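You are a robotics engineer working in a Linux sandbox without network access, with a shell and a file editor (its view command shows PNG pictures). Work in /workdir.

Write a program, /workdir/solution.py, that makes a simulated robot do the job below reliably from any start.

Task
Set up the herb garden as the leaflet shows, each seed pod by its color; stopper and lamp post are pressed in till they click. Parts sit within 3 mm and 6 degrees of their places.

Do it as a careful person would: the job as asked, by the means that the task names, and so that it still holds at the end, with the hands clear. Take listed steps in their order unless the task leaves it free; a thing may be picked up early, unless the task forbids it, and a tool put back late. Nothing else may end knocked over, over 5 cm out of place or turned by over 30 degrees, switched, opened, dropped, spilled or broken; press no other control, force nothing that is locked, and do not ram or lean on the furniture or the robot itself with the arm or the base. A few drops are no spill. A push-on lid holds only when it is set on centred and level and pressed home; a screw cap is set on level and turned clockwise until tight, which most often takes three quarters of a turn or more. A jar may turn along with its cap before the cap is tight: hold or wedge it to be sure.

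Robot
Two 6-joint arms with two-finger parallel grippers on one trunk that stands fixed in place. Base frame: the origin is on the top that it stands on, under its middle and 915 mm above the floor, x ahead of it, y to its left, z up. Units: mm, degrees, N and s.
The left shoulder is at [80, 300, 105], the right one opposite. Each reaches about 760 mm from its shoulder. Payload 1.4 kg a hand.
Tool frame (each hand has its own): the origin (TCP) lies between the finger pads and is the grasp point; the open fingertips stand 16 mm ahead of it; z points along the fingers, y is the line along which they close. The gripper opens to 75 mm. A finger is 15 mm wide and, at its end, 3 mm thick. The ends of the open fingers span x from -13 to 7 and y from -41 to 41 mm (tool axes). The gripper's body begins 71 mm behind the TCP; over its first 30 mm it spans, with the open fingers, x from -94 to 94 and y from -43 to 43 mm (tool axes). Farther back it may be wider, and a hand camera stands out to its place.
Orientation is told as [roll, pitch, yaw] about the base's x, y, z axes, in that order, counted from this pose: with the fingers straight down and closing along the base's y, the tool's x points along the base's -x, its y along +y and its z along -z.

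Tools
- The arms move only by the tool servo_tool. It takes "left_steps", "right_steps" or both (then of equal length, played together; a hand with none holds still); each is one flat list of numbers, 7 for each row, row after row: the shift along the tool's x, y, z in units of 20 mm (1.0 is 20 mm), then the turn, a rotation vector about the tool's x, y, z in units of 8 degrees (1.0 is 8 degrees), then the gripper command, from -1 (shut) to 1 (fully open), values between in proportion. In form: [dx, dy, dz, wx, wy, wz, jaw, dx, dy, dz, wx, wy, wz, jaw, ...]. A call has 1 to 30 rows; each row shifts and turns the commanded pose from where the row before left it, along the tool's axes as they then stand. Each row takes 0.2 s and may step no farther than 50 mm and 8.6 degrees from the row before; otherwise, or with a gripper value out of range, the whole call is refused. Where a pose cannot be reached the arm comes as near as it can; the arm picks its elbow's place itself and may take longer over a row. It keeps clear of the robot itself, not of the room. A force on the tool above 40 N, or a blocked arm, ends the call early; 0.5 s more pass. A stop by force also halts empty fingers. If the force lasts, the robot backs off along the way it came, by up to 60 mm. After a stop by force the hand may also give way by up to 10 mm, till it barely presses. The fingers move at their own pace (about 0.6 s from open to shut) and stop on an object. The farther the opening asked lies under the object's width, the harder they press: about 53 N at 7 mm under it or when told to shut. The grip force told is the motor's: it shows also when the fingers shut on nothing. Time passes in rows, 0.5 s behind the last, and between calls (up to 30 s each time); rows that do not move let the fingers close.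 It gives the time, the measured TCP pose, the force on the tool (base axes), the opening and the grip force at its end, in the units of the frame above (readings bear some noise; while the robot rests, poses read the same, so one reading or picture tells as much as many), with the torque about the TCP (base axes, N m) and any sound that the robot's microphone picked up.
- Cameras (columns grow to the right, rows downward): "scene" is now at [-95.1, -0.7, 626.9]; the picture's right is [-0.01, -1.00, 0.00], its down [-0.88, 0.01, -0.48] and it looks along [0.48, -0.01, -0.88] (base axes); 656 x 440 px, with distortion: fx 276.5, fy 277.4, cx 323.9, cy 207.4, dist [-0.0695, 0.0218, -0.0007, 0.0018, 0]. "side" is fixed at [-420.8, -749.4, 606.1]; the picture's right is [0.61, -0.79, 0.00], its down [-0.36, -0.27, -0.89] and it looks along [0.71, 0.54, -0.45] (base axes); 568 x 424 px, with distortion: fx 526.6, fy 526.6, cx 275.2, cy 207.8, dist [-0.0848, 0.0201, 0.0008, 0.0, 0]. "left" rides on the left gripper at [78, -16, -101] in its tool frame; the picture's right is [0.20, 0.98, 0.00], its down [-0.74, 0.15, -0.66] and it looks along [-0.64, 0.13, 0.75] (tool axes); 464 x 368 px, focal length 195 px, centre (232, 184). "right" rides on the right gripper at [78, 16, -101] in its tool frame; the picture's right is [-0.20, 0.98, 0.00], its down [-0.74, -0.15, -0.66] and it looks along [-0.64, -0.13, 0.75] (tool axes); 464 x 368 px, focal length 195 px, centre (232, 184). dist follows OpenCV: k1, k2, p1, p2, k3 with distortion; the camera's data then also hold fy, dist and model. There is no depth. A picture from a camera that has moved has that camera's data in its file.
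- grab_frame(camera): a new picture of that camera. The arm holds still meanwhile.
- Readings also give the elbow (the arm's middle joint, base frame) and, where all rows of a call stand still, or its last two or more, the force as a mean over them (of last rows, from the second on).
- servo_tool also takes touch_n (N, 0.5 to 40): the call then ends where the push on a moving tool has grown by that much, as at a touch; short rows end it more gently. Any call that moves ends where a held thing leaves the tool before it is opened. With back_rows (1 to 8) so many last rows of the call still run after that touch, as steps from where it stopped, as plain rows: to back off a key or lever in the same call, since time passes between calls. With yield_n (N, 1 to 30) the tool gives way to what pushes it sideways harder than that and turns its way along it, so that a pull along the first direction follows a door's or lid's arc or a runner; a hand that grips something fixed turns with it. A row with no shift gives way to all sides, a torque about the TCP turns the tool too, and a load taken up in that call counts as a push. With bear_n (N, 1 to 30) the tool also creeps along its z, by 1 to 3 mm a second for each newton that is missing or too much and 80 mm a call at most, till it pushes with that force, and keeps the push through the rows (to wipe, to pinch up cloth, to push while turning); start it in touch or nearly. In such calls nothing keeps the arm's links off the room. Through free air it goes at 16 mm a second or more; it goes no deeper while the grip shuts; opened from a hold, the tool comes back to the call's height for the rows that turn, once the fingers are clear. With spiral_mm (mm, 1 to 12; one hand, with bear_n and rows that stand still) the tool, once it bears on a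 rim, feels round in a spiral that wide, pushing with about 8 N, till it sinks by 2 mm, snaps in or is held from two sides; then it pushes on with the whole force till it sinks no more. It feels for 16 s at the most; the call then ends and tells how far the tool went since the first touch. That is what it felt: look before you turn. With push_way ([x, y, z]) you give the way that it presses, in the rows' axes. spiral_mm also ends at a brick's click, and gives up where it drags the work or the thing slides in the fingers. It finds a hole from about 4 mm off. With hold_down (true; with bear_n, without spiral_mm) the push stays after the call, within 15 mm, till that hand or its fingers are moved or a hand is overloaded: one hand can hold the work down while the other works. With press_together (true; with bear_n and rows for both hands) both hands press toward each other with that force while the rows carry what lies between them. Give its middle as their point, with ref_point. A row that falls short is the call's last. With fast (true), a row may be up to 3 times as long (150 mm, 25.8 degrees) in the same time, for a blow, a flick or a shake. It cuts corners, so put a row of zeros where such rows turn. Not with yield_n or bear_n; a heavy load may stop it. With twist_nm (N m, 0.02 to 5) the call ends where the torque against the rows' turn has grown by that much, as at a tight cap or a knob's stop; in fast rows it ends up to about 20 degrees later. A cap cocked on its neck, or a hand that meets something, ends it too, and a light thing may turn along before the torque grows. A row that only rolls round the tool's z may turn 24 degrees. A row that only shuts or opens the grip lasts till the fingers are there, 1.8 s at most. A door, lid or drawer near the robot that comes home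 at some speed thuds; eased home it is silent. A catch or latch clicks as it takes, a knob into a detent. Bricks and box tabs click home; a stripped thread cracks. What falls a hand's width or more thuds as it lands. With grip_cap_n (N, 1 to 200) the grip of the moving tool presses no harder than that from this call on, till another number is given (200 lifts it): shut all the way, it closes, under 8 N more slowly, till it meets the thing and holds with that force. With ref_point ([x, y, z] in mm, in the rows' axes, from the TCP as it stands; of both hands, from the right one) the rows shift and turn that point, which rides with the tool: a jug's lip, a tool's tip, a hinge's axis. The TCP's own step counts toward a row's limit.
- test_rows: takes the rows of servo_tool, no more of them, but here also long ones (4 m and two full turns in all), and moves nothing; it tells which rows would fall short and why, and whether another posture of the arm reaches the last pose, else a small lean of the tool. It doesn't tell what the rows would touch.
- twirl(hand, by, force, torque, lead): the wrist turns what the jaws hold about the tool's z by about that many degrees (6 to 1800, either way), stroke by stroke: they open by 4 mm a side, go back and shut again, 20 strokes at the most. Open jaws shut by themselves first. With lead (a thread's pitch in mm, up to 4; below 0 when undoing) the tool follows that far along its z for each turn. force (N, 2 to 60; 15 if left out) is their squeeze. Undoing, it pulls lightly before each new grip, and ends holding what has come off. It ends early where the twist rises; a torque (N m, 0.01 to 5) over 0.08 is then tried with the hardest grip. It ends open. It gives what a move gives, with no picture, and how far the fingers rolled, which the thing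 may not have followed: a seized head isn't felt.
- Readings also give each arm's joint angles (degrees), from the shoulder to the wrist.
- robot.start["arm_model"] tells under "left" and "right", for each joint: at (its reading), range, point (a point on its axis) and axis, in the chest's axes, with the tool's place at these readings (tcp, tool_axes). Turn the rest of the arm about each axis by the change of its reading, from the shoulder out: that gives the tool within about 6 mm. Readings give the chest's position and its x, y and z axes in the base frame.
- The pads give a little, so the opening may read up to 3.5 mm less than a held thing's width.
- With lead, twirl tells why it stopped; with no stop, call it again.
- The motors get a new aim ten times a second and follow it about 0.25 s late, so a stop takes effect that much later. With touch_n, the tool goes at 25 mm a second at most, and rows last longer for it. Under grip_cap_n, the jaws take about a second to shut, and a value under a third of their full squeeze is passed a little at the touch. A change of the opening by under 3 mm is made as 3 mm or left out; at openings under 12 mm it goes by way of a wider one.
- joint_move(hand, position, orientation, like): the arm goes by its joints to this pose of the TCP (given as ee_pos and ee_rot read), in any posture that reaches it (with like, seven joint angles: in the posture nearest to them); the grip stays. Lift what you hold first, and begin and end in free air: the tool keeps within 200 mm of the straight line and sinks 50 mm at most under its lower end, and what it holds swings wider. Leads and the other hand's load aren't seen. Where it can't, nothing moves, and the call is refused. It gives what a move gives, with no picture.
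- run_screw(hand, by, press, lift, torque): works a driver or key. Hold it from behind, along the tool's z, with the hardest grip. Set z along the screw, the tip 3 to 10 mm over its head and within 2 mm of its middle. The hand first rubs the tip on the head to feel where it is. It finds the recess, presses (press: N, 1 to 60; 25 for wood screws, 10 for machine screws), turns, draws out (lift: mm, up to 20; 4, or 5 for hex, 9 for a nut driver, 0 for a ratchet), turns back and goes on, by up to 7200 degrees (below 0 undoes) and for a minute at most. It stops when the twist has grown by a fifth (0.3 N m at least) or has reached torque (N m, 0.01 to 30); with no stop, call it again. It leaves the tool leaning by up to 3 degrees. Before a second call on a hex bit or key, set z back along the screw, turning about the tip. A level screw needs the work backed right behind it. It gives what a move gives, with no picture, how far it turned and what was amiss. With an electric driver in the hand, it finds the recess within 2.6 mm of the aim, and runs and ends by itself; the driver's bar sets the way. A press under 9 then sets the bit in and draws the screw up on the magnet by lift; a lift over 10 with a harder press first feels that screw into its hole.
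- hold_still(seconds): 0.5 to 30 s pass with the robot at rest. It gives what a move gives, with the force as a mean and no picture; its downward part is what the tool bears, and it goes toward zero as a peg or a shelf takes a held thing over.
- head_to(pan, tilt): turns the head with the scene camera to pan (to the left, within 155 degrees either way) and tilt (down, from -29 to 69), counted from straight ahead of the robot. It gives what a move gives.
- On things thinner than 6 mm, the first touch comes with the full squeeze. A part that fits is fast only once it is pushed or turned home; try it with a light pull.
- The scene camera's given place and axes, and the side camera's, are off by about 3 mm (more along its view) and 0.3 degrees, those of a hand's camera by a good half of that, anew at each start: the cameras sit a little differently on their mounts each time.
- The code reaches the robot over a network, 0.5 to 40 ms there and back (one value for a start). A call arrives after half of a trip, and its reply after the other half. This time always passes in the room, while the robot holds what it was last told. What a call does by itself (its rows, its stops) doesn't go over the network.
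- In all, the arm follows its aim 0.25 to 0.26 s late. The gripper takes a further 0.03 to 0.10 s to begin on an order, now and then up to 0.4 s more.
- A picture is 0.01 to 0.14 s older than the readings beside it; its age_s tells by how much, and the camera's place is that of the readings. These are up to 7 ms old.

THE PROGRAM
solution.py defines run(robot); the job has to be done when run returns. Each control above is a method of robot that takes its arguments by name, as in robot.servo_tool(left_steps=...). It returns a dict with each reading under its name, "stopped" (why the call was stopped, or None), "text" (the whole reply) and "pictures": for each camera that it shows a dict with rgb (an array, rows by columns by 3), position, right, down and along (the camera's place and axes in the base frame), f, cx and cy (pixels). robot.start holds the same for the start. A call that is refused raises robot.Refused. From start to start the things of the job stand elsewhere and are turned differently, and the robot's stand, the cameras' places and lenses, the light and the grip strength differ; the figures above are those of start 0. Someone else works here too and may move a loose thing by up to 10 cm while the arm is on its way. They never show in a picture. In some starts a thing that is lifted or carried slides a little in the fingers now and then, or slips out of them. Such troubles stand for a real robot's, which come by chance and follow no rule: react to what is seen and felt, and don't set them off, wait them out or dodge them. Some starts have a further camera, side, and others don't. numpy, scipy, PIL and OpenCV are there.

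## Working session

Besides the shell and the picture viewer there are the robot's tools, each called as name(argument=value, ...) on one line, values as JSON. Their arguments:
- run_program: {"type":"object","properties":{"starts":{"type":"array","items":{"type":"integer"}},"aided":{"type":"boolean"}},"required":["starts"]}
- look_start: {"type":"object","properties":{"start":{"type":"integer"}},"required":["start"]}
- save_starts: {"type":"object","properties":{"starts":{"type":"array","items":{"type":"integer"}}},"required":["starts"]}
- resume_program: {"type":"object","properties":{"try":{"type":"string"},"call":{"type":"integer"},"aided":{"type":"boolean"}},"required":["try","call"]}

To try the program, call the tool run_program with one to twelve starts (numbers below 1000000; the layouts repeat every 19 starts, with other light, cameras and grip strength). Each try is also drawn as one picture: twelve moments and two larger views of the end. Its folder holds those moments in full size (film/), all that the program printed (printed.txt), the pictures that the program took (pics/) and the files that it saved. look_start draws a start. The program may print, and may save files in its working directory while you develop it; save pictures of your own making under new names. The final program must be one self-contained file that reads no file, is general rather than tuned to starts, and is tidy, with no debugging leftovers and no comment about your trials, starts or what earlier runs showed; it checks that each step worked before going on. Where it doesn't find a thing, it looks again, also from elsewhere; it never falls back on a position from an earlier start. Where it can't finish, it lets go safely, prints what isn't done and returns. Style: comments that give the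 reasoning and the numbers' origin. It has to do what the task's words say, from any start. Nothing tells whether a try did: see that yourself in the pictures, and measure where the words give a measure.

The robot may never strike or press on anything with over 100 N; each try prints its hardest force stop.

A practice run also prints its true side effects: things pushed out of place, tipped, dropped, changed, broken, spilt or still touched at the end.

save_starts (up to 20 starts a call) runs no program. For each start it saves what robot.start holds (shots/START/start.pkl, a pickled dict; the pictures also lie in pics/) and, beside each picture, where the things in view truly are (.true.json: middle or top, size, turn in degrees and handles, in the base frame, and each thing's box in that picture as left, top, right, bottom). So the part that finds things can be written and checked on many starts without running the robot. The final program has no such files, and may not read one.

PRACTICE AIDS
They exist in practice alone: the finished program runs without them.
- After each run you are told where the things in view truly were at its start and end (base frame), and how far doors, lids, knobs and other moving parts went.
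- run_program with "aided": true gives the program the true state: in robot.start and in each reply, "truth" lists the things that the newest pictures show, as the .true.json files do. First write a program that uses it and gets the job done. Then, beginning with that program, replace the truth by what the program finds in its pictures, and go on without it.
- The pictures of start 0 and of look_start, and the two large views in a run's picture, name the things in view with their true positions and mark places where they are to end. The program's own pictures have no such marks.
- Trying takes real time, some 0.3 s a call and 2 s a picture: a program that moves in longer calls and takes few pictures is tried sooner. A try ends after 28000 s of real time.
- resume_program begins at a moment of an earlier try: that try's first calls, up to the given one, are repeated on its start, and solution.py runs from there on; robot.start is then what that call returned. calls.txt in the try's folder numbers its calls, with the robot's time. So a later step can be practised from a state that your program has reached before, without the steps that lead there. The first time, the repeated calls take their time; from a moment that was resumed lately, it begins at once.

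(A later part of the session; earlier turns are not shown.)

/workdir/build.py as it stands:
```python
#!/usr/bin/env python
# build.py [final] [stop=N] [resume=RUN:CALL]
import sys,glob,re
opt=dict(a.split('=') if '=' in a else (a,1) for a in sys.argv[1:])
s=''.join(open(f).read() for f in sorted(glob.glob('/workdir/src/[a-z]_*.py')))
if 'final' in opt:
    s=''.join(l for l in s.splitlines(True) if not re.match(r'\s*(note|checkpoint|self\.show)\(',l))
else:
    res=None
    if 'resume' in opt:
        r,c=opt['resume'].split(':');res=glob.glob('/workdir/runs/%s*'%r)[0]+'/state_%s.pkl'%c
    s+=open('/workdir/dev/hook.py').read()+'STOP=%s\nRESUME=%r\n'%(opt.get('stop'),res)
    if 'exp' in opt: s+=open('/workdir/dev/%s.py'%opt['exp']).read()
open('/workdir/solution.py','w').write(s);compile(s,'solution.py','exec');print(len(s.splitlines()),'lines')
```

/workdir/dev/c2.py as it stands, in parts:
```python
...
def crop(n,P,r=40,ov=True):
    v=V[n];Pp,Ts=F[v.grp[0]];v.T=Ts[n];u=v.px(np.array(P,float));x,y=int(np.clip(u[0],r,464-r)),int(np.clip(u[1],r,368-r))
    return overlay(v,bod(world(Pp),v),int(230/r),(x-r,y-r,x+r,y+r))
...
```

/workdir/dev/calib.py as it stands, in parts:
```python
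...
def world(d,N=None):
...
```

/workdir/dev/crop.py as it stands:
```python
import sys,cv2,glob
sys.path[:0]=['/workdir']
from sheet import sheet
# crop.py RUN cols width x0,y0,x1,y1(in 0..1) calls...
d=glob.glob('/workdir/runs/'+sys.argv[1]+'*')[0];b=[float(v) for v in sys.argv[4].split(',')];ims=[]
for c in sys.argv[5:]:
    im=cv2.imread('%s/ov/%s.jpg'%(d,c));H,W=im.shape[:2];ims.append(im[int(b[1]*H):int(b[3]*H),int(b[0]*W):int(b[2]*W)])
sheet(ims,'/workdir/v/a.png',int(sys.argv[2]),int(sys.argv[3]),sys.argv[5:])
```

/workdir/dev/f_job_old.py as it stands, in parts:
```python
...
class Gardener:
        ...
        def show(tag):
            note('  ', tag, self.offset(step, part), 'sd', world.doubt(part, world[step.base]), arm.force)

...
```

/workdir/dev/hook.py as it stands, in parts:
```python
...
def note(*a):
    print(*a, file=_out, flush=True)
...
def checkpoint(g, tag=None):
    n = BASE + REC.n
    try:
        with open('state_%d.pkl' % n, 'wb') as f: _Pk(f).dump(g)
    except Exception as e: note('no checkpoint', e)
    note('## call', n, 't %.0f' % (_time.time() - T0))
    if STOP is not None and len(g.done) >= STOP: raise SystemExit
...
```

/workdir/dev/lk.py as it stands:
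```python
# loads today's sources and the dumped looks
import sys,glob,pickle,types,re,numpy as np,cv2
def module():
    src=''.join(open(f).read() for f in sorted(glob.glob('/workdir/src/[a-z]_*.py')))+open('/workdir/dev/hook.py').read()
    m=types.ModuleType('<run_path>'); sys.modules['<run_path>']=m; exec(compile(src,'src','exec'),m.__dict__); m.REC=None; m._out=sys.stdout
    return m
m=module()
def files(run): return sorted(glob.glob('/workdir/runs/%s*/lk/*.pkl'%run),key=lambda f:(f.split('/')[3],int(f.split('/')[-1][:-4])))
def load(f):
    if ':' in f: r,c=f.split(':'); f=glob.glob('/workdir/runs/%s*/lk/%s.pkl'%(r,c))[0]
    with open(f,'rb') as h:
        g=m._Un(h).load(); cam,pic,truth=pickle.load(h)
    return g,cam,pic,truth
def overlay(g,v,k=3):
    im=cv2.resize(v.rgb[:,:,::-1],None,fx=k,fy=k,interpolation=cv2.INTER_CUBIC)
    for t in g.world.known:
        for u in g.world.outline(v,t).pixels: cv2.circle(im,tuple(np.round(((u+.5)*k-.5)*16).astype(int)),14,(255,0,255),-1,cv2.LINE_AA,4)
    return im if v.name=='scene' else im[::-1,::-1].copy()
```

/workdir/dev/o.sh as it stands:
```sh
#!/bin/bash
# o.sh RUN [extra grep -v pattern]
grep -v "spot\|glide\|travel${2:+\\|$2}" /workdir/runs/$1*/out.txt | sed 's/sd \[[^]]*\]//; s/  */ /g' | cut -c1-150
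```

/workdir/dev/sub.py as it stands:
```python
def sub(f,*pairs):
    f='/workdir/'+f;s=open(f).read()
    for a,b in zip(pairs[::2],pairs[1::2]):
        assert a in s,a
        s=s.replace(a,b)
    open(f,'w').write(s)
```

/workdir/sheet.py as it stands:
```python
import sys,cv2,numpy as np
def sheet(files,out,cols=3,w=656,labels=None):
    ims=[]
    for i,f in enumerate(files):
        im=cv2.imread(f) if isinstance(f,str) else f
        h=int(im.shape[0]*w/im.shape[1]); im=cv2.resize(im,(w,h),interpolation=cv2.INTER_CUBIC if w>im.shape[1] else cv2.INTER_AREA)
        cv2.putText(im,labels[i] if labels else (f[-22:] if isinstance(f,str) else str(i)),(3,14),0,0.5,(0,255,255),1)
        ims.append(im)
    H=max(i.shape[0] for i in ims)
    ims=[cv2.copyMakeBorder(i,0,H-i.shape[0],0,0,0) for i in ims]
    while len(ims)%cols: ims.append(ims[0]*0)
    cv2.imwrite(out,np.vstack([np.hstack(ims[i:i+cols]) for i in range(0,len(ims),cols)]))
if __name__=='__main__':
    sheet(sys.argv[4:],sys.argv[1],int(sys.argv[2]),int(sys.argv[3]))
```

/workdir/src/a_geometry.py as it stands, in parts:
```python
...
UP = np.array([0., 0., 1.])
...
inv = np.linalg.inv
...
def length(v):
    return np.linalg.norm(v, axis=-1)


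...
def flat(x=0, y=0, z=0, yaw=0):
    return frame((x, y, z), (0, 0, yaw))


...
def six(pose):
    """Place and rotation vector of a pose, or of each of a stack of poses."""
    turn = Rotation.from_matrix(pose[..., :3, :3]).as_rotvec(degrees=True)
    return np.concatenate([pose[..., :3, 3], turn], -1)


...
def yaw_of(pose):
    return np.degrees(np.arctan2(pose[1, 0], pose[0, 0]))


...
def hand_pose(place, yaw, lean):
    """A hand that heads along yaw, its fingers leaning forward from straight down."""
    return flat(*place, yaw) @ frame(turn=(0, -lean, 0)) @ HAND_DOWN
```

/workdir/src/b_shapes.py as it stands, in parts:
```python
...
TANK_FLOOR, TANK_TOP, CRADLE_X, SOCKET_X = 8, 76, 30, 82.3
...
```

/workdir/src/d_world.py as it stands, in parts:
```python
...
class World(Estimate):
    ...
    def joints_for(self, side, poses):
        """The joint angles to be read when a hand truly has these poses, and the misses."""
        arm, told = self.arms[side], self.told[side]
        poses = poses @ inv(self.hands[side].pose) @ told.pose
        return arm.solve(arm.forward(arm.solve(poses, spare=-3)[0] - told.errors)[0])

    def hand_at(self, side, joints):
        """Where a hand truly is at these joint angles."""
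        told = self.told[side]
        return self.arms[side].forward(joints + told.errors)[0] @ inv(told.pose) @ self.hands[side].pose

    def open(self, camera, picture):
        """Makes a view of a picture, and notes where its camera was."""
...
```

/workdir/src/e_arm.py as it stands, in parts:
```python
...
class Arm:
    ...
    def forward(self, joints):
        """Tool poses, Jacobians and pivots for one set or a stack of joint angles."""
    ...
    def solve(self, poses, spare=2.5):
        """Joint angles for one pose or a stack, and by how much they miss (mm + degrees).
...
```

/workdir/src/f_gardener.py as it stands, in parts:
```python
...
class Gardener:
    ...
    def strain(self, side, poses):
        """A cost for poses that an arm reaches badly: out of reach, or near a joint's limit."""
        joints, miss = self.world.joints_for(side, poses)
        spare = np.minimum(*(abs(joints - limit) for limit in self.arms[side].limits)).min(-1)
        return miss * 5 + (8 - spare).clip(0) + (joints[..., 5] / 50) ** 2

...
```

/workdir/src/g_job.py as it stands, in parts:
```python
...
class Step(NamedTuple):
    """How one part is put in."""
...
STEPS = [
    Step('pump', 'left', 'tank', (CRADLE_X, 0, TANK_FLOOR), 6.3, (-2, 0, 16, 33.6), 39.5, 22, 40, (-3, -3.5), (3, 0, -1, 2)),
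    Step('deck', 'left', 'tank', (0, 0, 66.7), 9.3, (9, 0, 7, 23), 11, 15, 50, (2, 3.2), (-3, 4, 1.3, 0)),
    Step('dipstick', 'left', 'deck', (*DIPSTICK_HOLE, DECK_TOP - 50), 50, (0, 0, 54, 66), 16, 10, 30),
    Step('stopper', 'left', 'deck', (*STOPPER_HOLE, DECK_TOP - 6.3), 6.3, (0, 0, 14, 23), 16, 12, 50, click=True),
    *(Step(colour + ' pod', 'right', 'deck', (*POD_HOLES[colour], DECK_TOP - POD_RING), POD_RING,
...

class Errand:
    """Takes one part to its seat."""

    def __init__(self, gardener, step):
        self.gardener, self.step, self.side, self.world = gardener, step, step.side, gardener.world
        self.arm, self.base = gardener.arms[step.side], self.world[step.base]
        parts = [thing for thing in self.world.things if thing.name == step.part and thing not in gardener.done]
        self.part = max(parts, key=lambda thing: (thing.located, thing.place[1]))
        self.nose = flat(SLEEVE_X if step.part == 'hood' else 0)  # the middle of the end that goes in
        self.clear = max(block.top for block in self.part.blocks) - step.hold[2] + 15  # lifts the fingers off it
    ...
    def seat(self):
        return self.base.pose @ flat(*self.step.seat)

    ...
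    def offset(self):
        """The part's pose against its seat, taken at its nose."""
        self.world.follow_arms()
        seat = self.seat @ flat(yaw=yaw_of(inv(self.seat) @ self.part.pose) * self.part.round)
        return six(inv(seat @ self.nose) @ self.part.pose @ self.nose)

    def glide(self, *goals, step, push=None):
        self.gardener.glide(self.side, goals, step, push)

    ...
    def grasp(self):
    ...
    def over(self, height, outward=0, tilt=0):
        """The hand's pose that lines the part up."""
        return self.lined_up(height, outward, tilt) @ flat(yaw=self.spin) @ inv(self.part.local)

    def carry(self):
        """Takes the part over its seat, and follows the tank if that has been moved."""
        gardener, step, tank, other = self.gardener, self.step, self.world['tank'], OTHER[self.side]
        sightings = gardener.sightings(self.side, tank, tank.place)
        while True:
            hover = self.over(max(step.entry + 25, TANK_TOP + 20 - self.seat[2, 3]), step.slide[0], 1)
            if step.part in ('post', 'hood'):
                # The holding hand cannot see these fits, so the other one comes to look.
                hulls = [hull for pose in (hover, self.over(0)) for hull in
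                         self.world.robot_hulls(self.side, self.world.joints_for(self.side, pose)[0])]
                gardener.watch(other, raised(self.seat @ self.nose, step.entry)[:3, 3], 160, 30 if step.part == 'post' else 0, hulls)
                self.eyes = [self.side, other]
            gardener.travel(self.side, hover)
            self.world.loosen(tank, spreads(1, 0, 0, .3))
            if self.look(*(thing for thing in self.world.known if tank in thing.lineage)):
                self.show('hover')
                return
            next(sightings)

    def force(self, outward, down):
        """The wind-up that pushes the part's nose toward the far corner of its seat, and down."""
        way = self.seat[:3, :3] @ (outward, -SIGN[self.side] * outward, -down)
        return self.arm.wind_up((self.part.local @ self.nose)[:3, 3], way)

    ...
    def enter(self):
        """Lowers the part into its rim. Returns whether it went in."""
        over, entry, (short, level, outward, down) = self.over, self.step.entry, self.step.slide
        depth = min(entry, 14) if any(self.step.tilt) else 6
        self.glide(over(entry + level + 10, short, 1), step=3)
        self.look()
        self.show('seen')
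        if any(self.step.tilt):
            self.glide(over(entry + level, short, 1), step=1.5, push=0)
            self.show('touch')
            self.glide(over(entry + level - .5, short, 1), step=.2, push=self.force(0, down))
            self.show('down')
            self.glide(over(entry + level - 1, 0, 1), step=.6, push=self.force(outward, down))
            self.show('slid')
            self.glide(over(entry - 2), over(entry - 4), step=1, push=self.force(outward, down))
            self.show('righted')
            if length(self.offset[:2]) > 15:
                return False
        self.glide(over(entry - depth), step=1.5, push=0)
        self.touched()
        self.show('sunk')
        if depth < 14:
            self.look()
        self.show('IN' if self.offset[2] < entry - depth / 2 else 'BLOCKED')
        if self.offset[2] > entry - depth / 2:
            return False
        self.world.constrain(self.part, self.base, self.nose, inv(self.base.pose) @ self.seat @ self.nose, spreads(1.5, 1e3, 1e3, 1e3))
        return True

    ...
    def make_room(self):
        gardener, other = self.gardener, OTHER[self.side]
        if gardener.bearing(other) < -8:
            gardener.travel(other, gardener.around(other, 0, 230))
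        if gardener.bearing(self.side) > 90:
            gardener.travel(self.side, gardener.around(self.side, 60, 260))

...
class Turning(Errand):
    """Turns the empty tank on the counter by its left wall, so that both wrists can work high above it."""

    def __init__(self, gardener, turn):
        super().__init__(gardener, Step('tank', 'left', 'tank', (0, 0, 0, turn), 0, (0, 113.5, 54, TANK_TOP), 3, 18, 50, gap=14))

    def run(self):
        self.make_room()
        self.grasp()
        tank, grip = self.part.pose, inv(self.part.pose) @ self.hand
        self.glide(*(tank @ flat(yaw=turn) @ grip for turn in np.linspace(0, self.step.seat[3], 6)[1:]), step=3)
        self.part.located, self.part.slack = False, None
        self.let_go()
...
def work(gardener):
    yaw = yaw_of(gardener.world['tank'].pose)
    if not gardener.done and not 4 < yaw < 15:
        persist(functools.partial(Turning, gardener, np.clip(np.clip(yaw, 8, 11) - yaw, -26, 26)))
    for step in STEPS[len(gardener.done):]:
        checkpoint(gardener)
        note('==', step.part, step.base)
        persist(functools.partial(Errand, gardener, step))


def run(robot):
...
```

```bash
cd /workdir; dev/o.sh 027_start14 'look' | head -120
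```

```text
## call 12 t 43
== pump tank
 plan cost 2.1 lean 25 turn 0 spin 0
 width 39.4
 in hand [-0.3 -0.2 -0.9 0.1 -0.3 -0.1]
 hover [ 6.6 2. 89.2 -0.7 -4.7 -0.7] [-2. 4.2 -3. ] TRUE [338.0, 46.0] z97 t4 y12
 seen [ 2.7 -3.6 17.4 -3.1 -3.4 -0.2] [-0.1 0.1 1.8] TRUE [337.0, 41.0] z24 t4 y12
 touch [ 1.9 -3.3 6.8 -3.2 -3.3 -0.2] [-0.4 0.6 3.8] 
 down [ 1.8 -3.1 6.5 -3.2 -3.3 -0.1] [-1.4 2.2 3.4] 
 slid [ 0.1 -3.2 7. -3.9 -3.6 0.3] [ 3.5 -3.9 3.9] 
 righted [-1.7 1.4 -2.2 -0.1 0.5 0.2] [-0.6 -0.4 2.5] 
 sunk [-0.3 -0.2 0.5 -0.1 0.1 -0. ] [-1.4 2.5 -2.7] 
 IN [ 3.3 -0.2 0.4 -0.1 -1.4 -0. ] [-1.4 2.5 -2.7] TRUE [336.0, 43.0] z10 t1 y12
 seated [ 3.4 -0.2 0.3 -0.1 -1.4 0.1] [-1.4 2.5 -2.7] TRUE [336.0, 43.0] z10 t1 y12
 released [ 3.9 -0.4 -2.5 0.1 -3.1 -0.8] [ 0.6 -0.2 -3.1] TRUE [335.0, 43.0] z8 t0 y12
## call 39 t 121
== deck tank
 plan cost 2.1 lean 14 turn 0 spin 0
 width 11.5
 in hand [ 0.8 -0. -0.8 -0. 0. 0.1]
 hover [-3.6 5.8 37.4 2.5 3.1 -0.1] [-3.3 5. -4.3] TRUE [302.0, 39.0] z99 t4 y13
 seen [-3.4 3.2 24.4 1.9 3.2 -0.2] [ 0.9 -0.7 0.6] TRUE [303.0, 36.0] z86 t4 y13
 touch [-3. 3.1 12.6 2.3 3.4 -0.1] [-1.2 1. 0.2] 
 down [-2.9 3. 11.2 2.2 3.3 -0.1] [ 2.6 -2.7 0.2] 
 slid [ 1.2 1.8 11.7 2.1 2.8 0.1] [-4.7 5.4 -3.5] 
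 righted [1.5 1.3 1.9 0.9 0. 0.1] [ 3.2 -3. 0.9] 
 sunk [ 0.5 1. -0.7 0.5 -0.1 0. ] [ 3.9 -3.6 2.2] 
 IN [ 0.4 -1. 0.6 0.4 -0.1 0. ] [ 3.9 -3.6 2.2] TRUE [307.0, 36.0] z66 t0 y13
 down [-0.4 0.1 -0.4 -0. -0.1 -0. ] [ 3.4 -5.7 4. ] 
 seated [-0.4 -0.5 -0.2 0. -0. -0.1] [ 3.4 -5.7 4. ] TRUE [306.0, 36.0] z66 t0 y13
 released [-0.5 -0.1 -0. -0.1 0.1 -0.3] [-0. 0.1 -2.7] TRUE [306.0, 36.0] z66 t0 y13
## call 65 t 193
== post tank
 plan cost 2.1 lean 30 turn 0 spin 0
 weigh post 0.19 -> 0.29
 width 23.2
 in hand [-0.3 -0.1 0.6 -0.1 -0.4 -0. ]
 watch cost 16.8 room 33 range 309
 hover [-3.1 -7. 75.1 -5.2 -9.1 -1.8] [-0.4 1.1 0.4] 
 seen [ 0.3 -2.5 44. -4.8 -8.1 -0.5] [ 3.4 -4.7 2.8] 
 touch [-0.6 -0.4 37.6 -4.4 -8.3 -0.2] [ 3.8 -4.1 2.9] 
 down [-0.7 0.3 35. -4.2 -8.2 -0.1] [ 2.9 -3.9 2.9] 
 slid [-2.2 -0.3 34. -4.6 -8.5 0.1] [ 4. -2.8 1.1] 
 righted [-6.9 2.8 37.4 0.3 0.9 -0.1] [ 3.8 -5.3 6.3] 
 sunk [-3.4 0.4 25.5 0.2 0.7 -0. ] [ 2.5 -4.1 2.2] 
 IN [-3.4 0.4 25.5 0.2 0.7 -0. ] [ 2.5 -4.1 2.2] 
 CHECK True [ 0. -0.2 27.1 0.3 -0.4 -0.7] [ 2.5 -4.1 2.2] 
 seen [ 1.3 -2.8 46. -4.9 -8.3 -0.1] [ 3.7 -3.8 2.9] 
 touch [ 1.7 -2.1 40.5 -4.8 -8.5 -0.1] [ 3.6 -4.3 3.5] 
 down [-1.1 0.4 36. -4.4 -8.2 -0.1] [ 2.7 -1.3 1.3] 
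 slid [-1.8 0.7 34.6 -4.2 -8.5 -0.2] [ 5.2 -4.4 2.5] 
 righted [-12.5 10.1 38. 1.3 1.7 -0.6] [ 0.5 -1.6 2.8] 
 weigh post 0.18 -> 0.24
 CHECK False [-8.4 8.2 42.5 1. 0.2 -0.6] [ 0.5 -1.6 2.8] 
 seen [ 4.5 -3.7 47.1 -4.6 -8.8 -0.3] [ 4. -4. 3.2] 
 touch [ 3.2 -2.2 41.7 -4.9 -9.2 0. ] [ 3.4 -4.1 3.5] 
 down [ 3.6 -1.8 40.5 -4.8 -9.1 0.1] [ 0.9 -1.6 4.5] 
 slid [-2.4 0.4 36.9 -4.6 -8.6 -0.3] [ 4.9 -3.5 2.5] 
 righted [-13.4 10.1 38.8 1.4 1.5 -0.9] [ 1.8 -2.9 5.2] 
 seen [ 2.5 -3.9 47.6 -4.8 -8.8 -0.3] [ 4.1 -4. 3. ] 
 touch [ 1.9 -2.5 41. -4.6 -8.8 -0.1] [ 3.4 -4.6 3.4] 
 down [ 0. 0.5 36.2 -4.2 -8.5 -0.1] [ 2.3 -3.7 2.5] 
 slid [-1. 0.9 36.1 -4.5 -8.7 -0.2] [ 4.5 -3.9 1.9] 
 righted [-13.2 9.4 38.7 1.1 1.3 -0.7] [ 3.6 -5. 7.2] 
 seen [ 2.9 -3.1 49. -4.7 -9.3 0.1] [ 3.9 -3.4 3. ] 
 touch [ 2.1 -3.6 41.3 -5.1 -9.3 0. ] [ 3.6 -4.7 3.8] 
 down [ 0.9 -3.7 39.5 -5. -9. -0.1] [-2.6 2.1 -0.9] 
 slid [-2.4 0.1 35.2 -4.6 -8.7 -0.2] [ 3.2 -4.2 1.8] 
 righted [-14.4 10.1 38.3 1.4 1.6 -0.7] [-1.5 0.3 -0.5] 
 text: left hand out of reach, approached as far as the arm can: row 1 (row 1: joint 4 at its end (1 is at the shoulder); short by 4.0 mm and 1.0 degr
 weigh post 0.17 -> 0.24
 seen [10.8 -2.6 26.3 -4.4 -9.9 -0.5] [ 3.8 -3.4 3.4] 
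 touch [ 3.2 -1.8 44.2 -5. -9.2 0.1] [-3.2 4.7 -5.6] 
 down [-2.8 2. 34.2 -4.2 -8. -0.2] [ 1.2 -1.5 2.3] 
 slid [-14.2 17.6 26.8 -1.7 -6.4 -0.3] [ 4.5 -3.9 3. ] 
 text: left hand out of reach, approached as far as the arm can: row 22 (row 22: joint 4 at its end (1 is at the shoulder); short by 3.0 mm and 1.0 de
 righted [-25.2 28.4 25.4 1.5 -0.6 -1.1] [-0.1 -1. 0.3] 
 weigh post 0.15 -> 0.24
!! TROUBLE it does not go in
 plan cost 1.8 lean 30 turn 0 spin 0
 watch cost 14.0 room 93 range 253
 watch cost 14.6 room 100 range 251
 watch cost 13.0 room 91 range 252
 watch cost 13.2 room 109 range 257
 watch cost 20.5 room 99 range 288
!! TROUBLE the post cannot be found
 watch cost 24.3 room 161 range 357
 watch cost 26.0 room 147 range 343
 watch cost 25.9 room 130 range 356
 watch cost 18.5 room 137 range 303
 watch cost 31.6 room 192 range 454
!! TROUBLE the post cannot be found
Traceback (most recent call last):
 File "solution.py", line 1580, in run
 else: _run(REC)
 ~~~~^^^^^
 File "solution.py", line 1512, in run
 work(gardener)
 ~~~~^^^^^^^^^^
 File "solution.py", line 1506, in work
 persist(functools.partial(Errand, gardener, step))
 ~~~~~~~^^^^^^^^^^^^^^^^^^^^^^^^^^^^^^^^^^^^^^^^^^^
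 File "solution.py", line 1496, in persist
 raise Trouble('three attempts failed')
<run_path>.Trouble: three attempts failed
```

```bash
cd /workdir; grep -n "look\|spot" runs/027_start14/out.txt | cut -c1-110 | sed -n '9,60p'; python dev/crop.py 027_start14 3 640 0,0,1,1 68 70 75 79 80 83
```

```text
17:   look 17 left  | all 0.58
21:   look 22 left  | all 0.58
24:   look 24 left pump 0.80 | all 0.57
26:   look 26 left pump 0.80 | all 0.58
29:   look 28 left pump 0.63 | all 0.51
41:   look 34 left pump 0.49 | all 0.51
43:   look 35 left pump 0.48 | all 0.51
46:   look 39 left  | all 0.50
52:   look 41 left  | all 0.58
54:   look 43 left  | all 0.58
57:   look 47 left  | all 0.61
60:   look 49 left deck 0.63 | all 0.60
62:   look 51 left deck 0.55 | all 0.53
65:   look 53 left deck 0.53 | all 0.52
77:   look 59 left deck 0.64 | all 0.60
81:   look 61 left deck 0.63 | all 0.60
84:   look 65 left  | all 0.59
90:   look 67 left  | all 0.44
93:   look 69 left  | all 0.48
97:   look 74 left  | all 0.42
100:   look 76 left post 0.43 | all 0.40
104:   look 80 left post 0.52 | all 0.57
105:   look 81 right post 0.36 | all 0.45
108:   look 83 left post 0.54 | all 0.54
109:   look 84 right post 0.40 | all 0.46
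122:   look 90 left post 0.45 | all 0.51
123:   look 91 right post 0.51 | all 0.49
126:   look 93 left post 0.48 | all 0.52
127:   look 94 right post 0.61 | all 0.54
129:   look 96 left post 0.52 | all 0.52
130:   look 97 right post 0.45 | all 0.48
141:   look 102 left post 0.52 | all 0.53
142:   look 103 right post 0.54 | all 0.51
145:   look 105 left post 0.50 | all 0.49
146:   look 106 right post 0.56 | all 0.53
148:   look 108 left post 0.53 | all 0.53
149:   look 109 right post 0.44 | all 0.48
160:   look 115 left post 0.53 | all 0.53
161:   look 116 right post 0.58 | all 0.53
163:   look 118 left post 0.51 | all 0.53
164:   look 119 right post 0.44 | all 0.48
175:   look 125 left post 0.53 | all 0.53
176:   look 126 right post 0.57 | all 0.53
178:   look 128 left post 0.53 | all 0.54
179:   look 129 right post 0.44 | all 0.48
191:   look 137 left post 0.42 | all 0.52
192:   look 138 right post 0.51 | all 0.51
195:   look 140 left post 0.52 | all 0.53
196:   look 141 right post 0.34 | all 0.44
209:   look 148 left post 0.51 | all 0.54
210:   look 149 right post 0.39 | all 0.46
213:   look 151 left post 0.41 | all 0.40[ WARN:0@0.011] global loadsave.cpp:275 findDecoder imread_('/workdir/runs/027_start14/ov/68.jpg'): can't open/read file: check file path/integrity
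Traceback (most recent call last):
  File "/workdir/dev/crop.py", line 7, in <module>
    im=cv2.imread('%s/ov/%s.jpg'%(d,c));H,W=im.shape[:2];ims.append(im[int(b[1]*H):int(b[3]*H),int(b[0]*W):int(b[2]*W)])
                                            ^^^^^^^^
AttributeError: 'NoneType' object has no attribute 'shape'
```

```bash
cd /workdir; python dev/crop.py 027_start14 3 560 0,0,1,1 67 69 76 83 84 90 28 34 39
```

```text
(no output)
```

View /workdir/v/a.png

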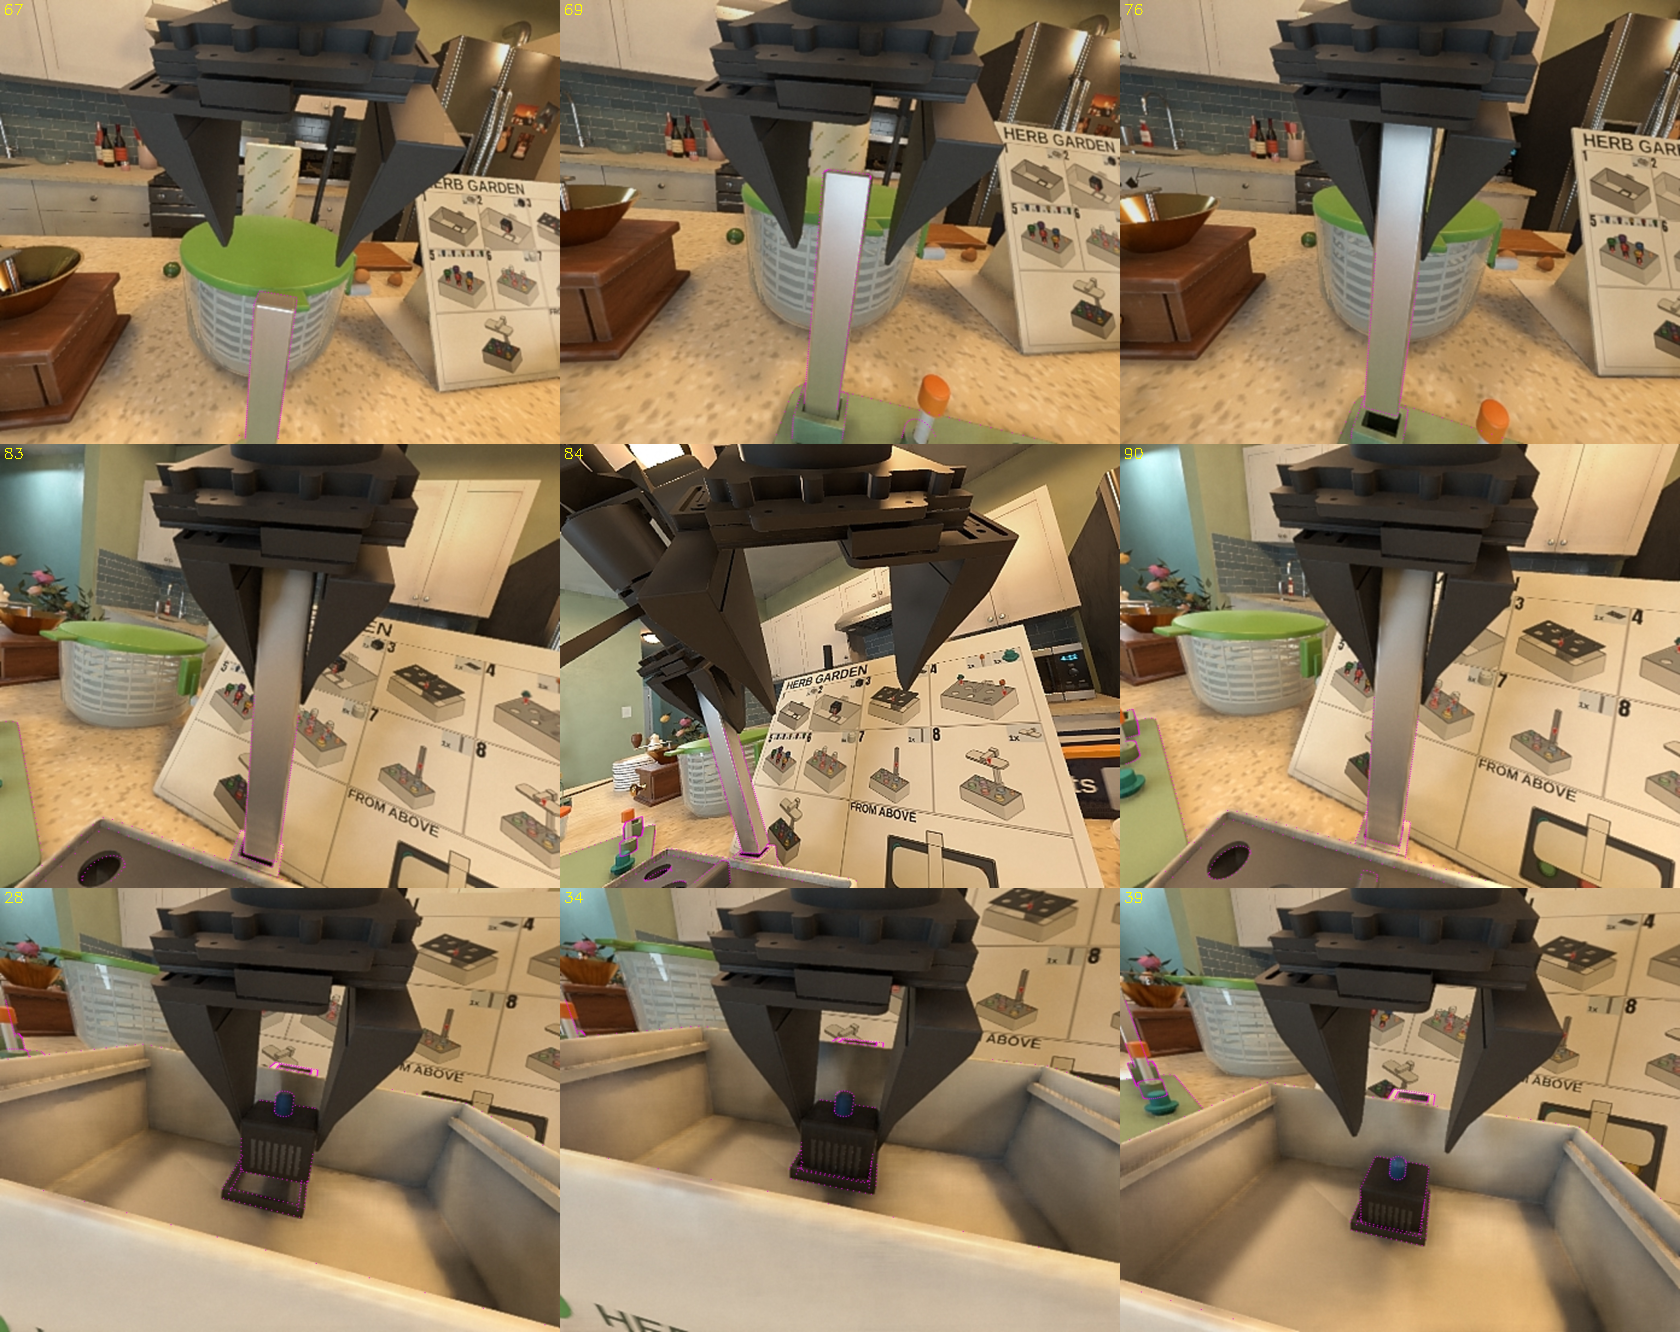

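```bash
cd /workdir; sed -n '/TROUBLE it does/,+22p' runs/027_start14/out.txt | cut -c1-130; python dev/crop.py 027_start14 3 560 0,0,1,1 151 157 158
```

```text
!! TROUBLE it does not go in
   travel left [386.4 456.5 183.4] room 18 at 220 [-0.9  3.8  2.4  0.2 -0.5 -0.4]
   look 151 left post 0.41 | all 0.40
   look 152 right post 0.35 | all 0.48
   glide [ -2.1   0.7 -14.8  -1.2  -1.2  -0.1] [2.5 2.3 8.5]
   glide [ 1.  -1.  -4.3 -2.  -2.3  0.6] [ 1.4  0.5 -1.3]
   travel right [ 290.  -299.8  300. ] room 18 at 0 [ 0.8 -1.1 -0.8  0.2 -0.5 -0. ]
   plan cost 1.8 lean 30 turn 0 spin 0
   travel left [381.3 462.  238.4] room 18 at 0 [ 0.2  1.   2.2 -0.5 -0.  -0. ]
   look 159 left post -0.05 | all -0.05
   look 160 left post -0.03 | all -0.03
   spot post 0.22 [498.1 531.2   0.    0.    0.  -75.2]
   travel left [327.9 435.3 300. ] room 18 at 0 [ 0.1  1.8 -1.1 -0.5 -0.4  0.5]
   look 164 scene  | all 0.60
   spot post 0.26 [484.6 530.1   0.    0.    0.   30.1]
   watch cost 14.0 room 93 range 253
   travel left [357.  454.2 143.6] room 18 at 0 [-0.7  1.5  1.8  0.2 -0.1 -0.3]
   look 167 left  | all 0.43
   spot post 0.47 [549.4 369.    0.    0.    0.   -9.6]
   watch cost 14.6 room 100 range 251
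   travel left [342.3 553.5 141.2] room 18 at 0 [-1.5  1.1 -1.4 -0.6 -0.6  0.2]
   look 169 left  | all 0.50
   spot post 0.46 [547.7 591.    0.    0.    0.   32.3][ WARN:0@0.018] global loadsave.cpp:275 findDecoder imread_('/workdir/runs/027_start14/ov/157.jpg'): can't open/read file: check file path/integrity
Traceback (most recent call last):
  File "/workdir/dev/crop.py", line 7, in <module>
    im=cv2.imread('%s/ov/%s.jpg'%(d,c));H,W=im.shape[:2];ims.append(im[int(b[1]*H):int(b[3]*H),int(b[0]*W):int(b[2]*W)])
                                            ^^^^^^^^
AttributeError: 'NoneType' object has no attribute 'shape'
```

View /workdir/v/a.png

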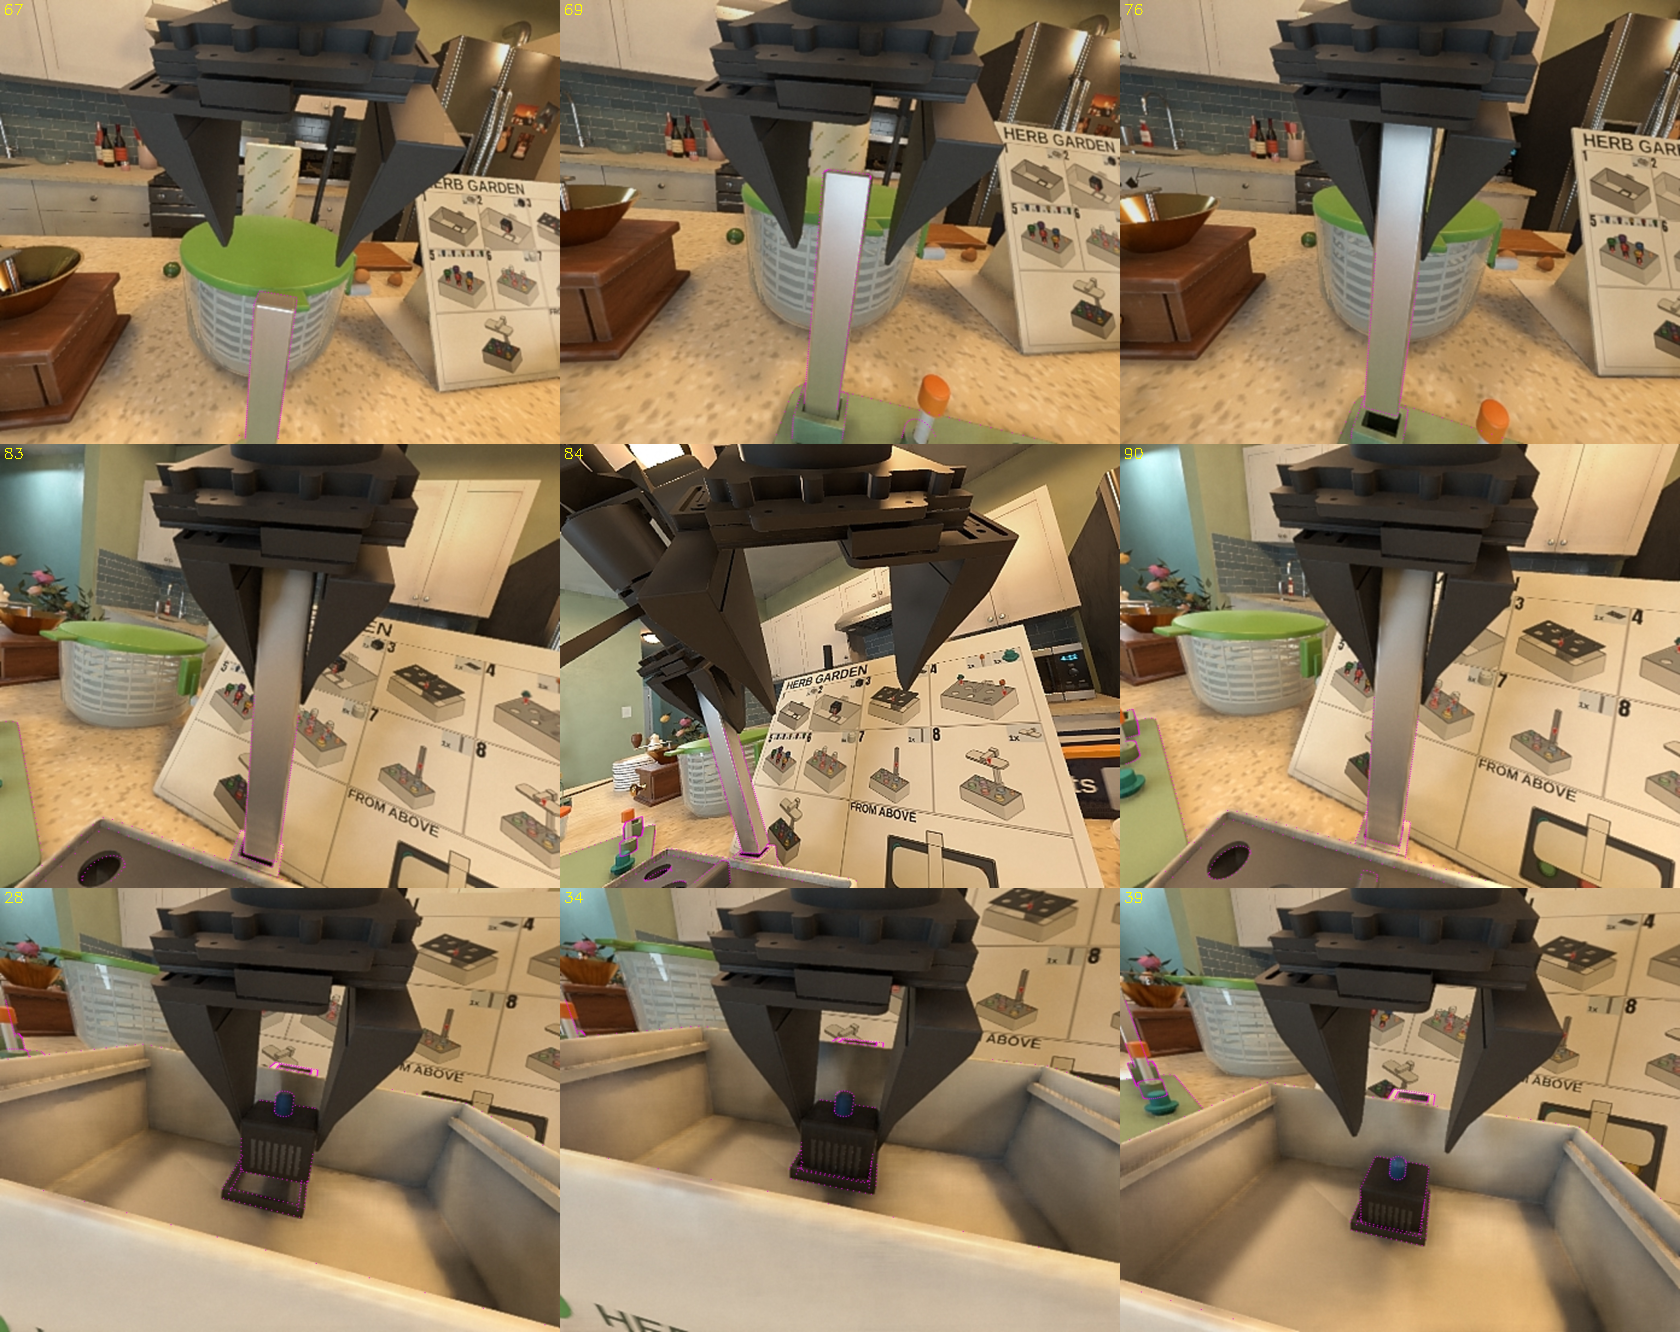

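```bash
cd /workdir/dev; python - <<'EOF'
from sub import sub
sub('dev/crop.py',"d=glob.glob(","import os\nif os.path.exists('/workdir/v/a.png'): os.remove('/workdir/v/a.png')\nd=glob.glob(",
"    im=cv2.imread('%s/ov/%s.jpg'%(d,c))","    c=min((int(f[:-4]) for f in os.listdir(d+'/ov')),key=lambda n:abs(n-int(c)-.1));L.append(str(c));im=cv2.imread('%s/ov/%s.jpg'%(d,c))",
"ims=[]","ims=[];L=[]",",sys.argv[5:])",",L)")
sub('src/g_job.py',
"""            self.glide(over(entry - 2), over(entry - 4), step=1, push=self.force(outward, down))
            self.show('righted')
            if length(self.offset[:2]) > 15:
                return False
""","""            if length(self.offset[:2]) > 10:
                return False
            # It sinks as it is righted, so that the corner cannot jump out again.
            self.glide(over(max(min(self.offset[2], entry) - 7, 0)), step=1, push=self.force(outward / 2, down))
            self.show('righted')
            if length(self.offset[:2]) > 12:
                return False
""",
"if step.part in ('post', 'hood'):\n                # The holding hand cannot see these fits","if step.part == 'hood':\n                # The holding hand cannot see this fit",
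"160, 30 if step.part == 'post' else 0, hulls)","160, 0, hulls)",
"""    def __init__(self, gardener, turn):
        super().__init__(gardener, Step('tank', 'left', 'tank', (0, 0, 0, turn), 0, (0, 113.5, 54, TANK_TOP), 3, 18, 50, gap=14))

    def run(self):
        self.make_room()
        self.grasp()
        tank, grip = self.part.pose, inv(self.part.pose) @ self.hand
        self.glide(*(tank @ flat(yaw=turn) @ grip for turn in np.linspace(0, self.step.seat[3], 6)[1:]), step=3)
""","""    def best_turn(self):
        \"\"\"The least turn that brings post and hood within easy reach; 30 degrees would be too much.\"\"\"
        turns = np.arange(-26, 27, 2)
        costs = abs(turns) / 10
        for side, hand in (('left', hand_pose((SOCKET_X, 0, 235), 0, 33)), ('right', hand_pose((26, 0, 275), 0, 45))):
            costs += self.gardener.strain(side, np.array([self.part.pose @ flat(yaw=turn) @ hand for turn in turns]))
        note('   turn', yaw_of(self.part.pose), turns[costs.argmin()], costs.min(), costs[13])
        return turns[costs.argmin()]

    def run(self):
        if abs(self.best_turn()) < 3:
            return
        self.make_room()
        self.grasp()
        tank, grip = self.part.pose, inv(self.part.pose) @ self.hand
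        self.glide(*(tank @ flat(yaw=turn) @ grip for turn in np.linspace(0, self.best_turn(), 6)[1:]), step=3)
""",
"""    yaw = yaw_of(gardener.world['tank'].pose)
    if not gardener.done and not 4 < yaw < 15:
        persist(functools.partial(Turning, gardener, np.clip(np.clip(yaw, 8, 11) - yaw, -26, 26)))
    for step in STEPS[len(gardener.done):]:
        checkpoint(gardener)
        note('==', step.part, step.base)
""","""    for step in STEPS[len(gardener.done):]:
        checkpoint(gardener)
        note('==', step.part, step.base)
        if step.part == 'deck':  # the last chance to take the tank by its wall
            persist(functools.partial(Turning, gardener, TURN))
""",
"""class Errand:
""","""TURN = Step('tank', 'left', 'tank', (0, 0, 0), 0, (0, 110.6, 54, TANK_TOP), 9, 18, 50, gap=12)


class Errand:
""", "14)]\n\n\nTURN","14)]\nTURN")
EOF
cat > expB.py <<'EOF'

_persist = persist
def persist(errand):
    try: _persist(errand)
    except Exception:
        note('!! GAVE UP', _tb.format_exc()[-300:]); e = errand()
        if e.step.part in ('pump', 'deck', 'post'): raise SystemExit
        if e.step.part != 'tank': e.part.located = False; e.gardener.done.append(e.part)
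EOF
cat > t11.py <<'EOF'
from lk import *
g,cam,pic,truth=load('026:444');w=g.world
L=pickle.load(open('lay.pkl','rb'))
for i,(tank,post) in list(enumerate(L))+[(-1,m.flat(300,-70,0,-20)),(-2,m.flat(300,140,0,-5)),(-3,m.flat(200,40,0,-5))]:
    w['tank'].local=tank;print(i,end='');m.Turning(g,m.TURN).best_turn()
EOF
python t11.py | cut -c1-90; cd ..; python build.py exp=expB
```

```text
0   turn 2.0 10 5.227322739059465 13.069142037986213
1   turn -2.0 12 5.153726268735934 14.90471533822475
2   turn -11.0 18 6.623795110920666 17.125896898919382
3   turn 10.0 -2 5.389437931939377 6.21356350618605
4   turn 0.0 8 5.433575735740664 15.174716210219367
5   turn -19.0 26 7.756478333835259 18.091713405043052
6   turn -3.0000000000000004 14 5.608532174313762 15.517543281083327
7   turn -2.0 8 6.937179628487455 14.552516446751023
8   turn -14.0 20 6.952585471659409 17.193684443334067
9   turn 35.0 -26 15.132711082622826 25.798146155059765
10   turn -1.0 12 5.051666429114807 15.197301156418774
11   turn -6.000000000000001 14 6.24785531506136 15.393835741533998
12   turn -8.0 18 7.3952266783958835 18.309613941425724
13   turn -5.0 16 8.802691197300803 18.82834925225566
14   turn 13.0 -6 5.280331680037004 8.641711726754089
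15   turn -12.0 18 6.980339725866127 16.473300061795456
16   turn -1.0 10 5.374794543441148 15.690396531466119
17   turn 4.0 4 5.489429004415956 8.642903392859917
18   turn -7.0 16 6.114284866767413 16.711730785714916
1613 linesTraceback (most recent call last):
  File "/workdir/dev/t11.py", line 4, in <module>
    for i,(tank,post) in list(enumerate(L))+[(-1,m.flat(300,-70,0,-20)),(-2,m.flat(300,140,0,-5)),(-3,m.flat(200,40,0,-5))]:
          ^^^^^^^^^^^
ValueError: too many values to unpack (expected 2)
```

```bash
cd /workdir/dev; cat > t11.py <<'EOF'
from lk import *
g,cam,pic,truth=load('026:444');w=g.world
L=pickle.load(open('lay.pkl','rb'));a=g.arms['right']
for i in (5,13,0):
  for turn in (0,10,20,26):
    P=L[i][0]@m.flat(yaw=turn)@m.hand_pose((26,0,251),0,45)
    j,miss=a.solve(P);j2,_=a.solve(P,spare=-60);j3,m3=w.joints_for('right',P)
    print(i,turn,j,'%.1f'%miss,m.six(m.inv(P)@a.forward(j)[0]),j2[3],'|',j3,'%.1f'%m3,m.six(m.inv(P)@w.hand_at('right',j3)))
EOF
python t11.py | cut -c1-210
```

```text
5 0 [ 63.3  23.2  52.8  85.5 134.7  72. ] 8.1 [ 0.1 -0.1  0.3 -7.4 -2.2  0.5] 113.57133824150536 | [ 63.   22.6  53.1  85.5 134.5  74.6] 2.2 [ 0.1 -0.2  0.3 -7.1 -2.   0.6]
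5 10 [ 62.8  25.1  49.4  85.5 132.2  63.3] 2.1 [ 0.  -0.   0.1 -1.8 -0.9  0.1] 90.93096593041055 | [ 62.5  24.5  49.6  85.5 132.   65.8] 1.8 [-0.  -0.   0.1 -1.6 -0.7  0.1]
5 20 [ 62.1  21.6  54.8  77.8 128.2  52. ] 0.0 [-0.  0. -0.  0.  0. -0.] 77.79161561501003 | [ 61.8  20.8  55.5  77.4 128.   54.3] 0.0 [-0.  0. -0.  0.  0. -0.]
5 26 [ 61.6  18.3  60.1  71.5 125.2  44.8] 0.0 [-0.  0. -0.  0.  0. -0.] 71.53339453954136 | [ 61.2  17.7  60.4  71.3 124.9  47.2] 0.0 [-0.  0. -0.  0.  0. -0.]
13 0 [ 70.5  21.9  54.   85.5 133.2  67. ] 3.5 [ 0.  -0.1  0.1 -3.1 -1.2  0.2] 93.8500695059419 | [ 70.3  21.3  54.3  85.5 133.   69.5] 2.3 [-0.  -0.   0.1 -2.8 -1.1  0.2]
13 10 [ 69.9  20.3  56.2  80.5 129.8  56.5] 0.0 [-0.  0. -0.  0.  0. -0.] 80.47433514073676 | [ 69.6  19.5  57.   80.  129.6  58.7] 0.0 [-0.  0. -0.  0.  0. -0.]
13 20 [ 69.1  15.   64.5  70.1 124.9  44.3] 0.0 [-0.  0. -0.  0.  0. -0.] 70.08213654906466 | [ 68.7  14.4  64.9  69.8 124.6  46.6] 0.0 [-0.  0. -0.  0.  0. -0.]
13 26 [ 68.4  12.5  68.3  65.1 121.4  37.6] 0.0 [-0.  0. -0.  0.  0. -0.] 65.09439157136525 | [ 68.1  12.   68.5  65.  121.   40. ] 0.0 [-0.  0. -0.  0.  0. -0.]
0 0 [ 62.4  31.6  39.5  82.6 127.9  51.2] 0.0 [ 0. -0.  0. -0. -0.  0.] 82.60395061708456 | [ 62.1  30.7  40.4  82.1 127.6  53.5] 0.0 [ 0. -0.  0. -0. -0.  0.]
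0 10 [ 61.5  24.9  51.1  71.  122.5  39.6] 0.0 [ 0. -0.  0. -0. -0.  0.] 70.96277274068085 | [ 61.2  24.4  51.4  70.9 122.2  42. ] 0.0 [ 0. -0.  0. -0. -0.  0.]
0 20 [ 60.4  20.6  58.4  63.  116.   29.2] 0.0 [-0.  0. -0.  0.  0. -0.] 62.96026361667067 | [ 60.1  20.3  58.2  63.1 115.7  31.8] 0.0 [-0.  0. -0.  0.  0. -0.]
0 26 [ 59.6  18.7  61.4  59.4 111.8  23.5] 0.0 [-0.  0. -0.  0.  0. -0.] 59.43916765213416 | [ 59.3  18.6  61.1  59.7 111.4  26. ] 0.0 [-0.  0. -0.  0.  0. -0.]
```

```bash
cd /workdir/dev; python - <<'EOF'
from sub import sub
sub('src/d_world.py',"""        poses = poses @ inv(self.hands[side].pose) @ told.pose
        return arm.solve(arm.forward(arm.solve(poses, spare=-3)[0] - told.errors)[0])
""","""        true, miss = arm.solve(poses @ inv(self.hands[side].pose) @ told.pose, spare=-3)
        read, further = arm.solve(arm.forward(true - told.errors)[0])
        return read, miss + further
""")
EOF
cat > t11.py <<'EOF'
from lk import *
g,cam,pic,truth=load('026:444');w=g.world
L=pickle.load(open('lay.pkl','rb'))
for i,tank in enumerate([l[0] for l in L]+[m.flat(300,-70,0,-20),m.flat(300,140,0,-5),m.flat(200,40,0,-5)]):
    w['tank'].local=tank;print(i,end='');m.Turning(g,m.TURN).best_turn()
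EOF
python t11.py | cut -c1-90 | awk '{printf "%s:%d%+d(%.0f/%.0f) ", $1,$3,$4,$5,$6}'; cd ..; python build.py exp=expB
```

```text
0:2+10(5/21) 1:-2+12(5/24) 2:-11+18(7/44) 3:10-2(5/6) 4:0+8(5/17) 5:-19+26(8/63) 6:-3+14(6/28) 7:-2+8(7/17) 8:-14+20(7/48) 9:35-26(15/60) 10:-1+12(5/24) 11:-6+14(6/29) 12:-8+18(7/45) 13:-5+16(9/41) 14:13-6(5/9) 15:-12+18(7/42) 16:-1+10(5/22) 17:4+4(5/9) 18:-7+16(6/38) 19:-20+22(72/104) 20:-5+26(87/181) 21:-5+16(21/55) 1614 lines
```

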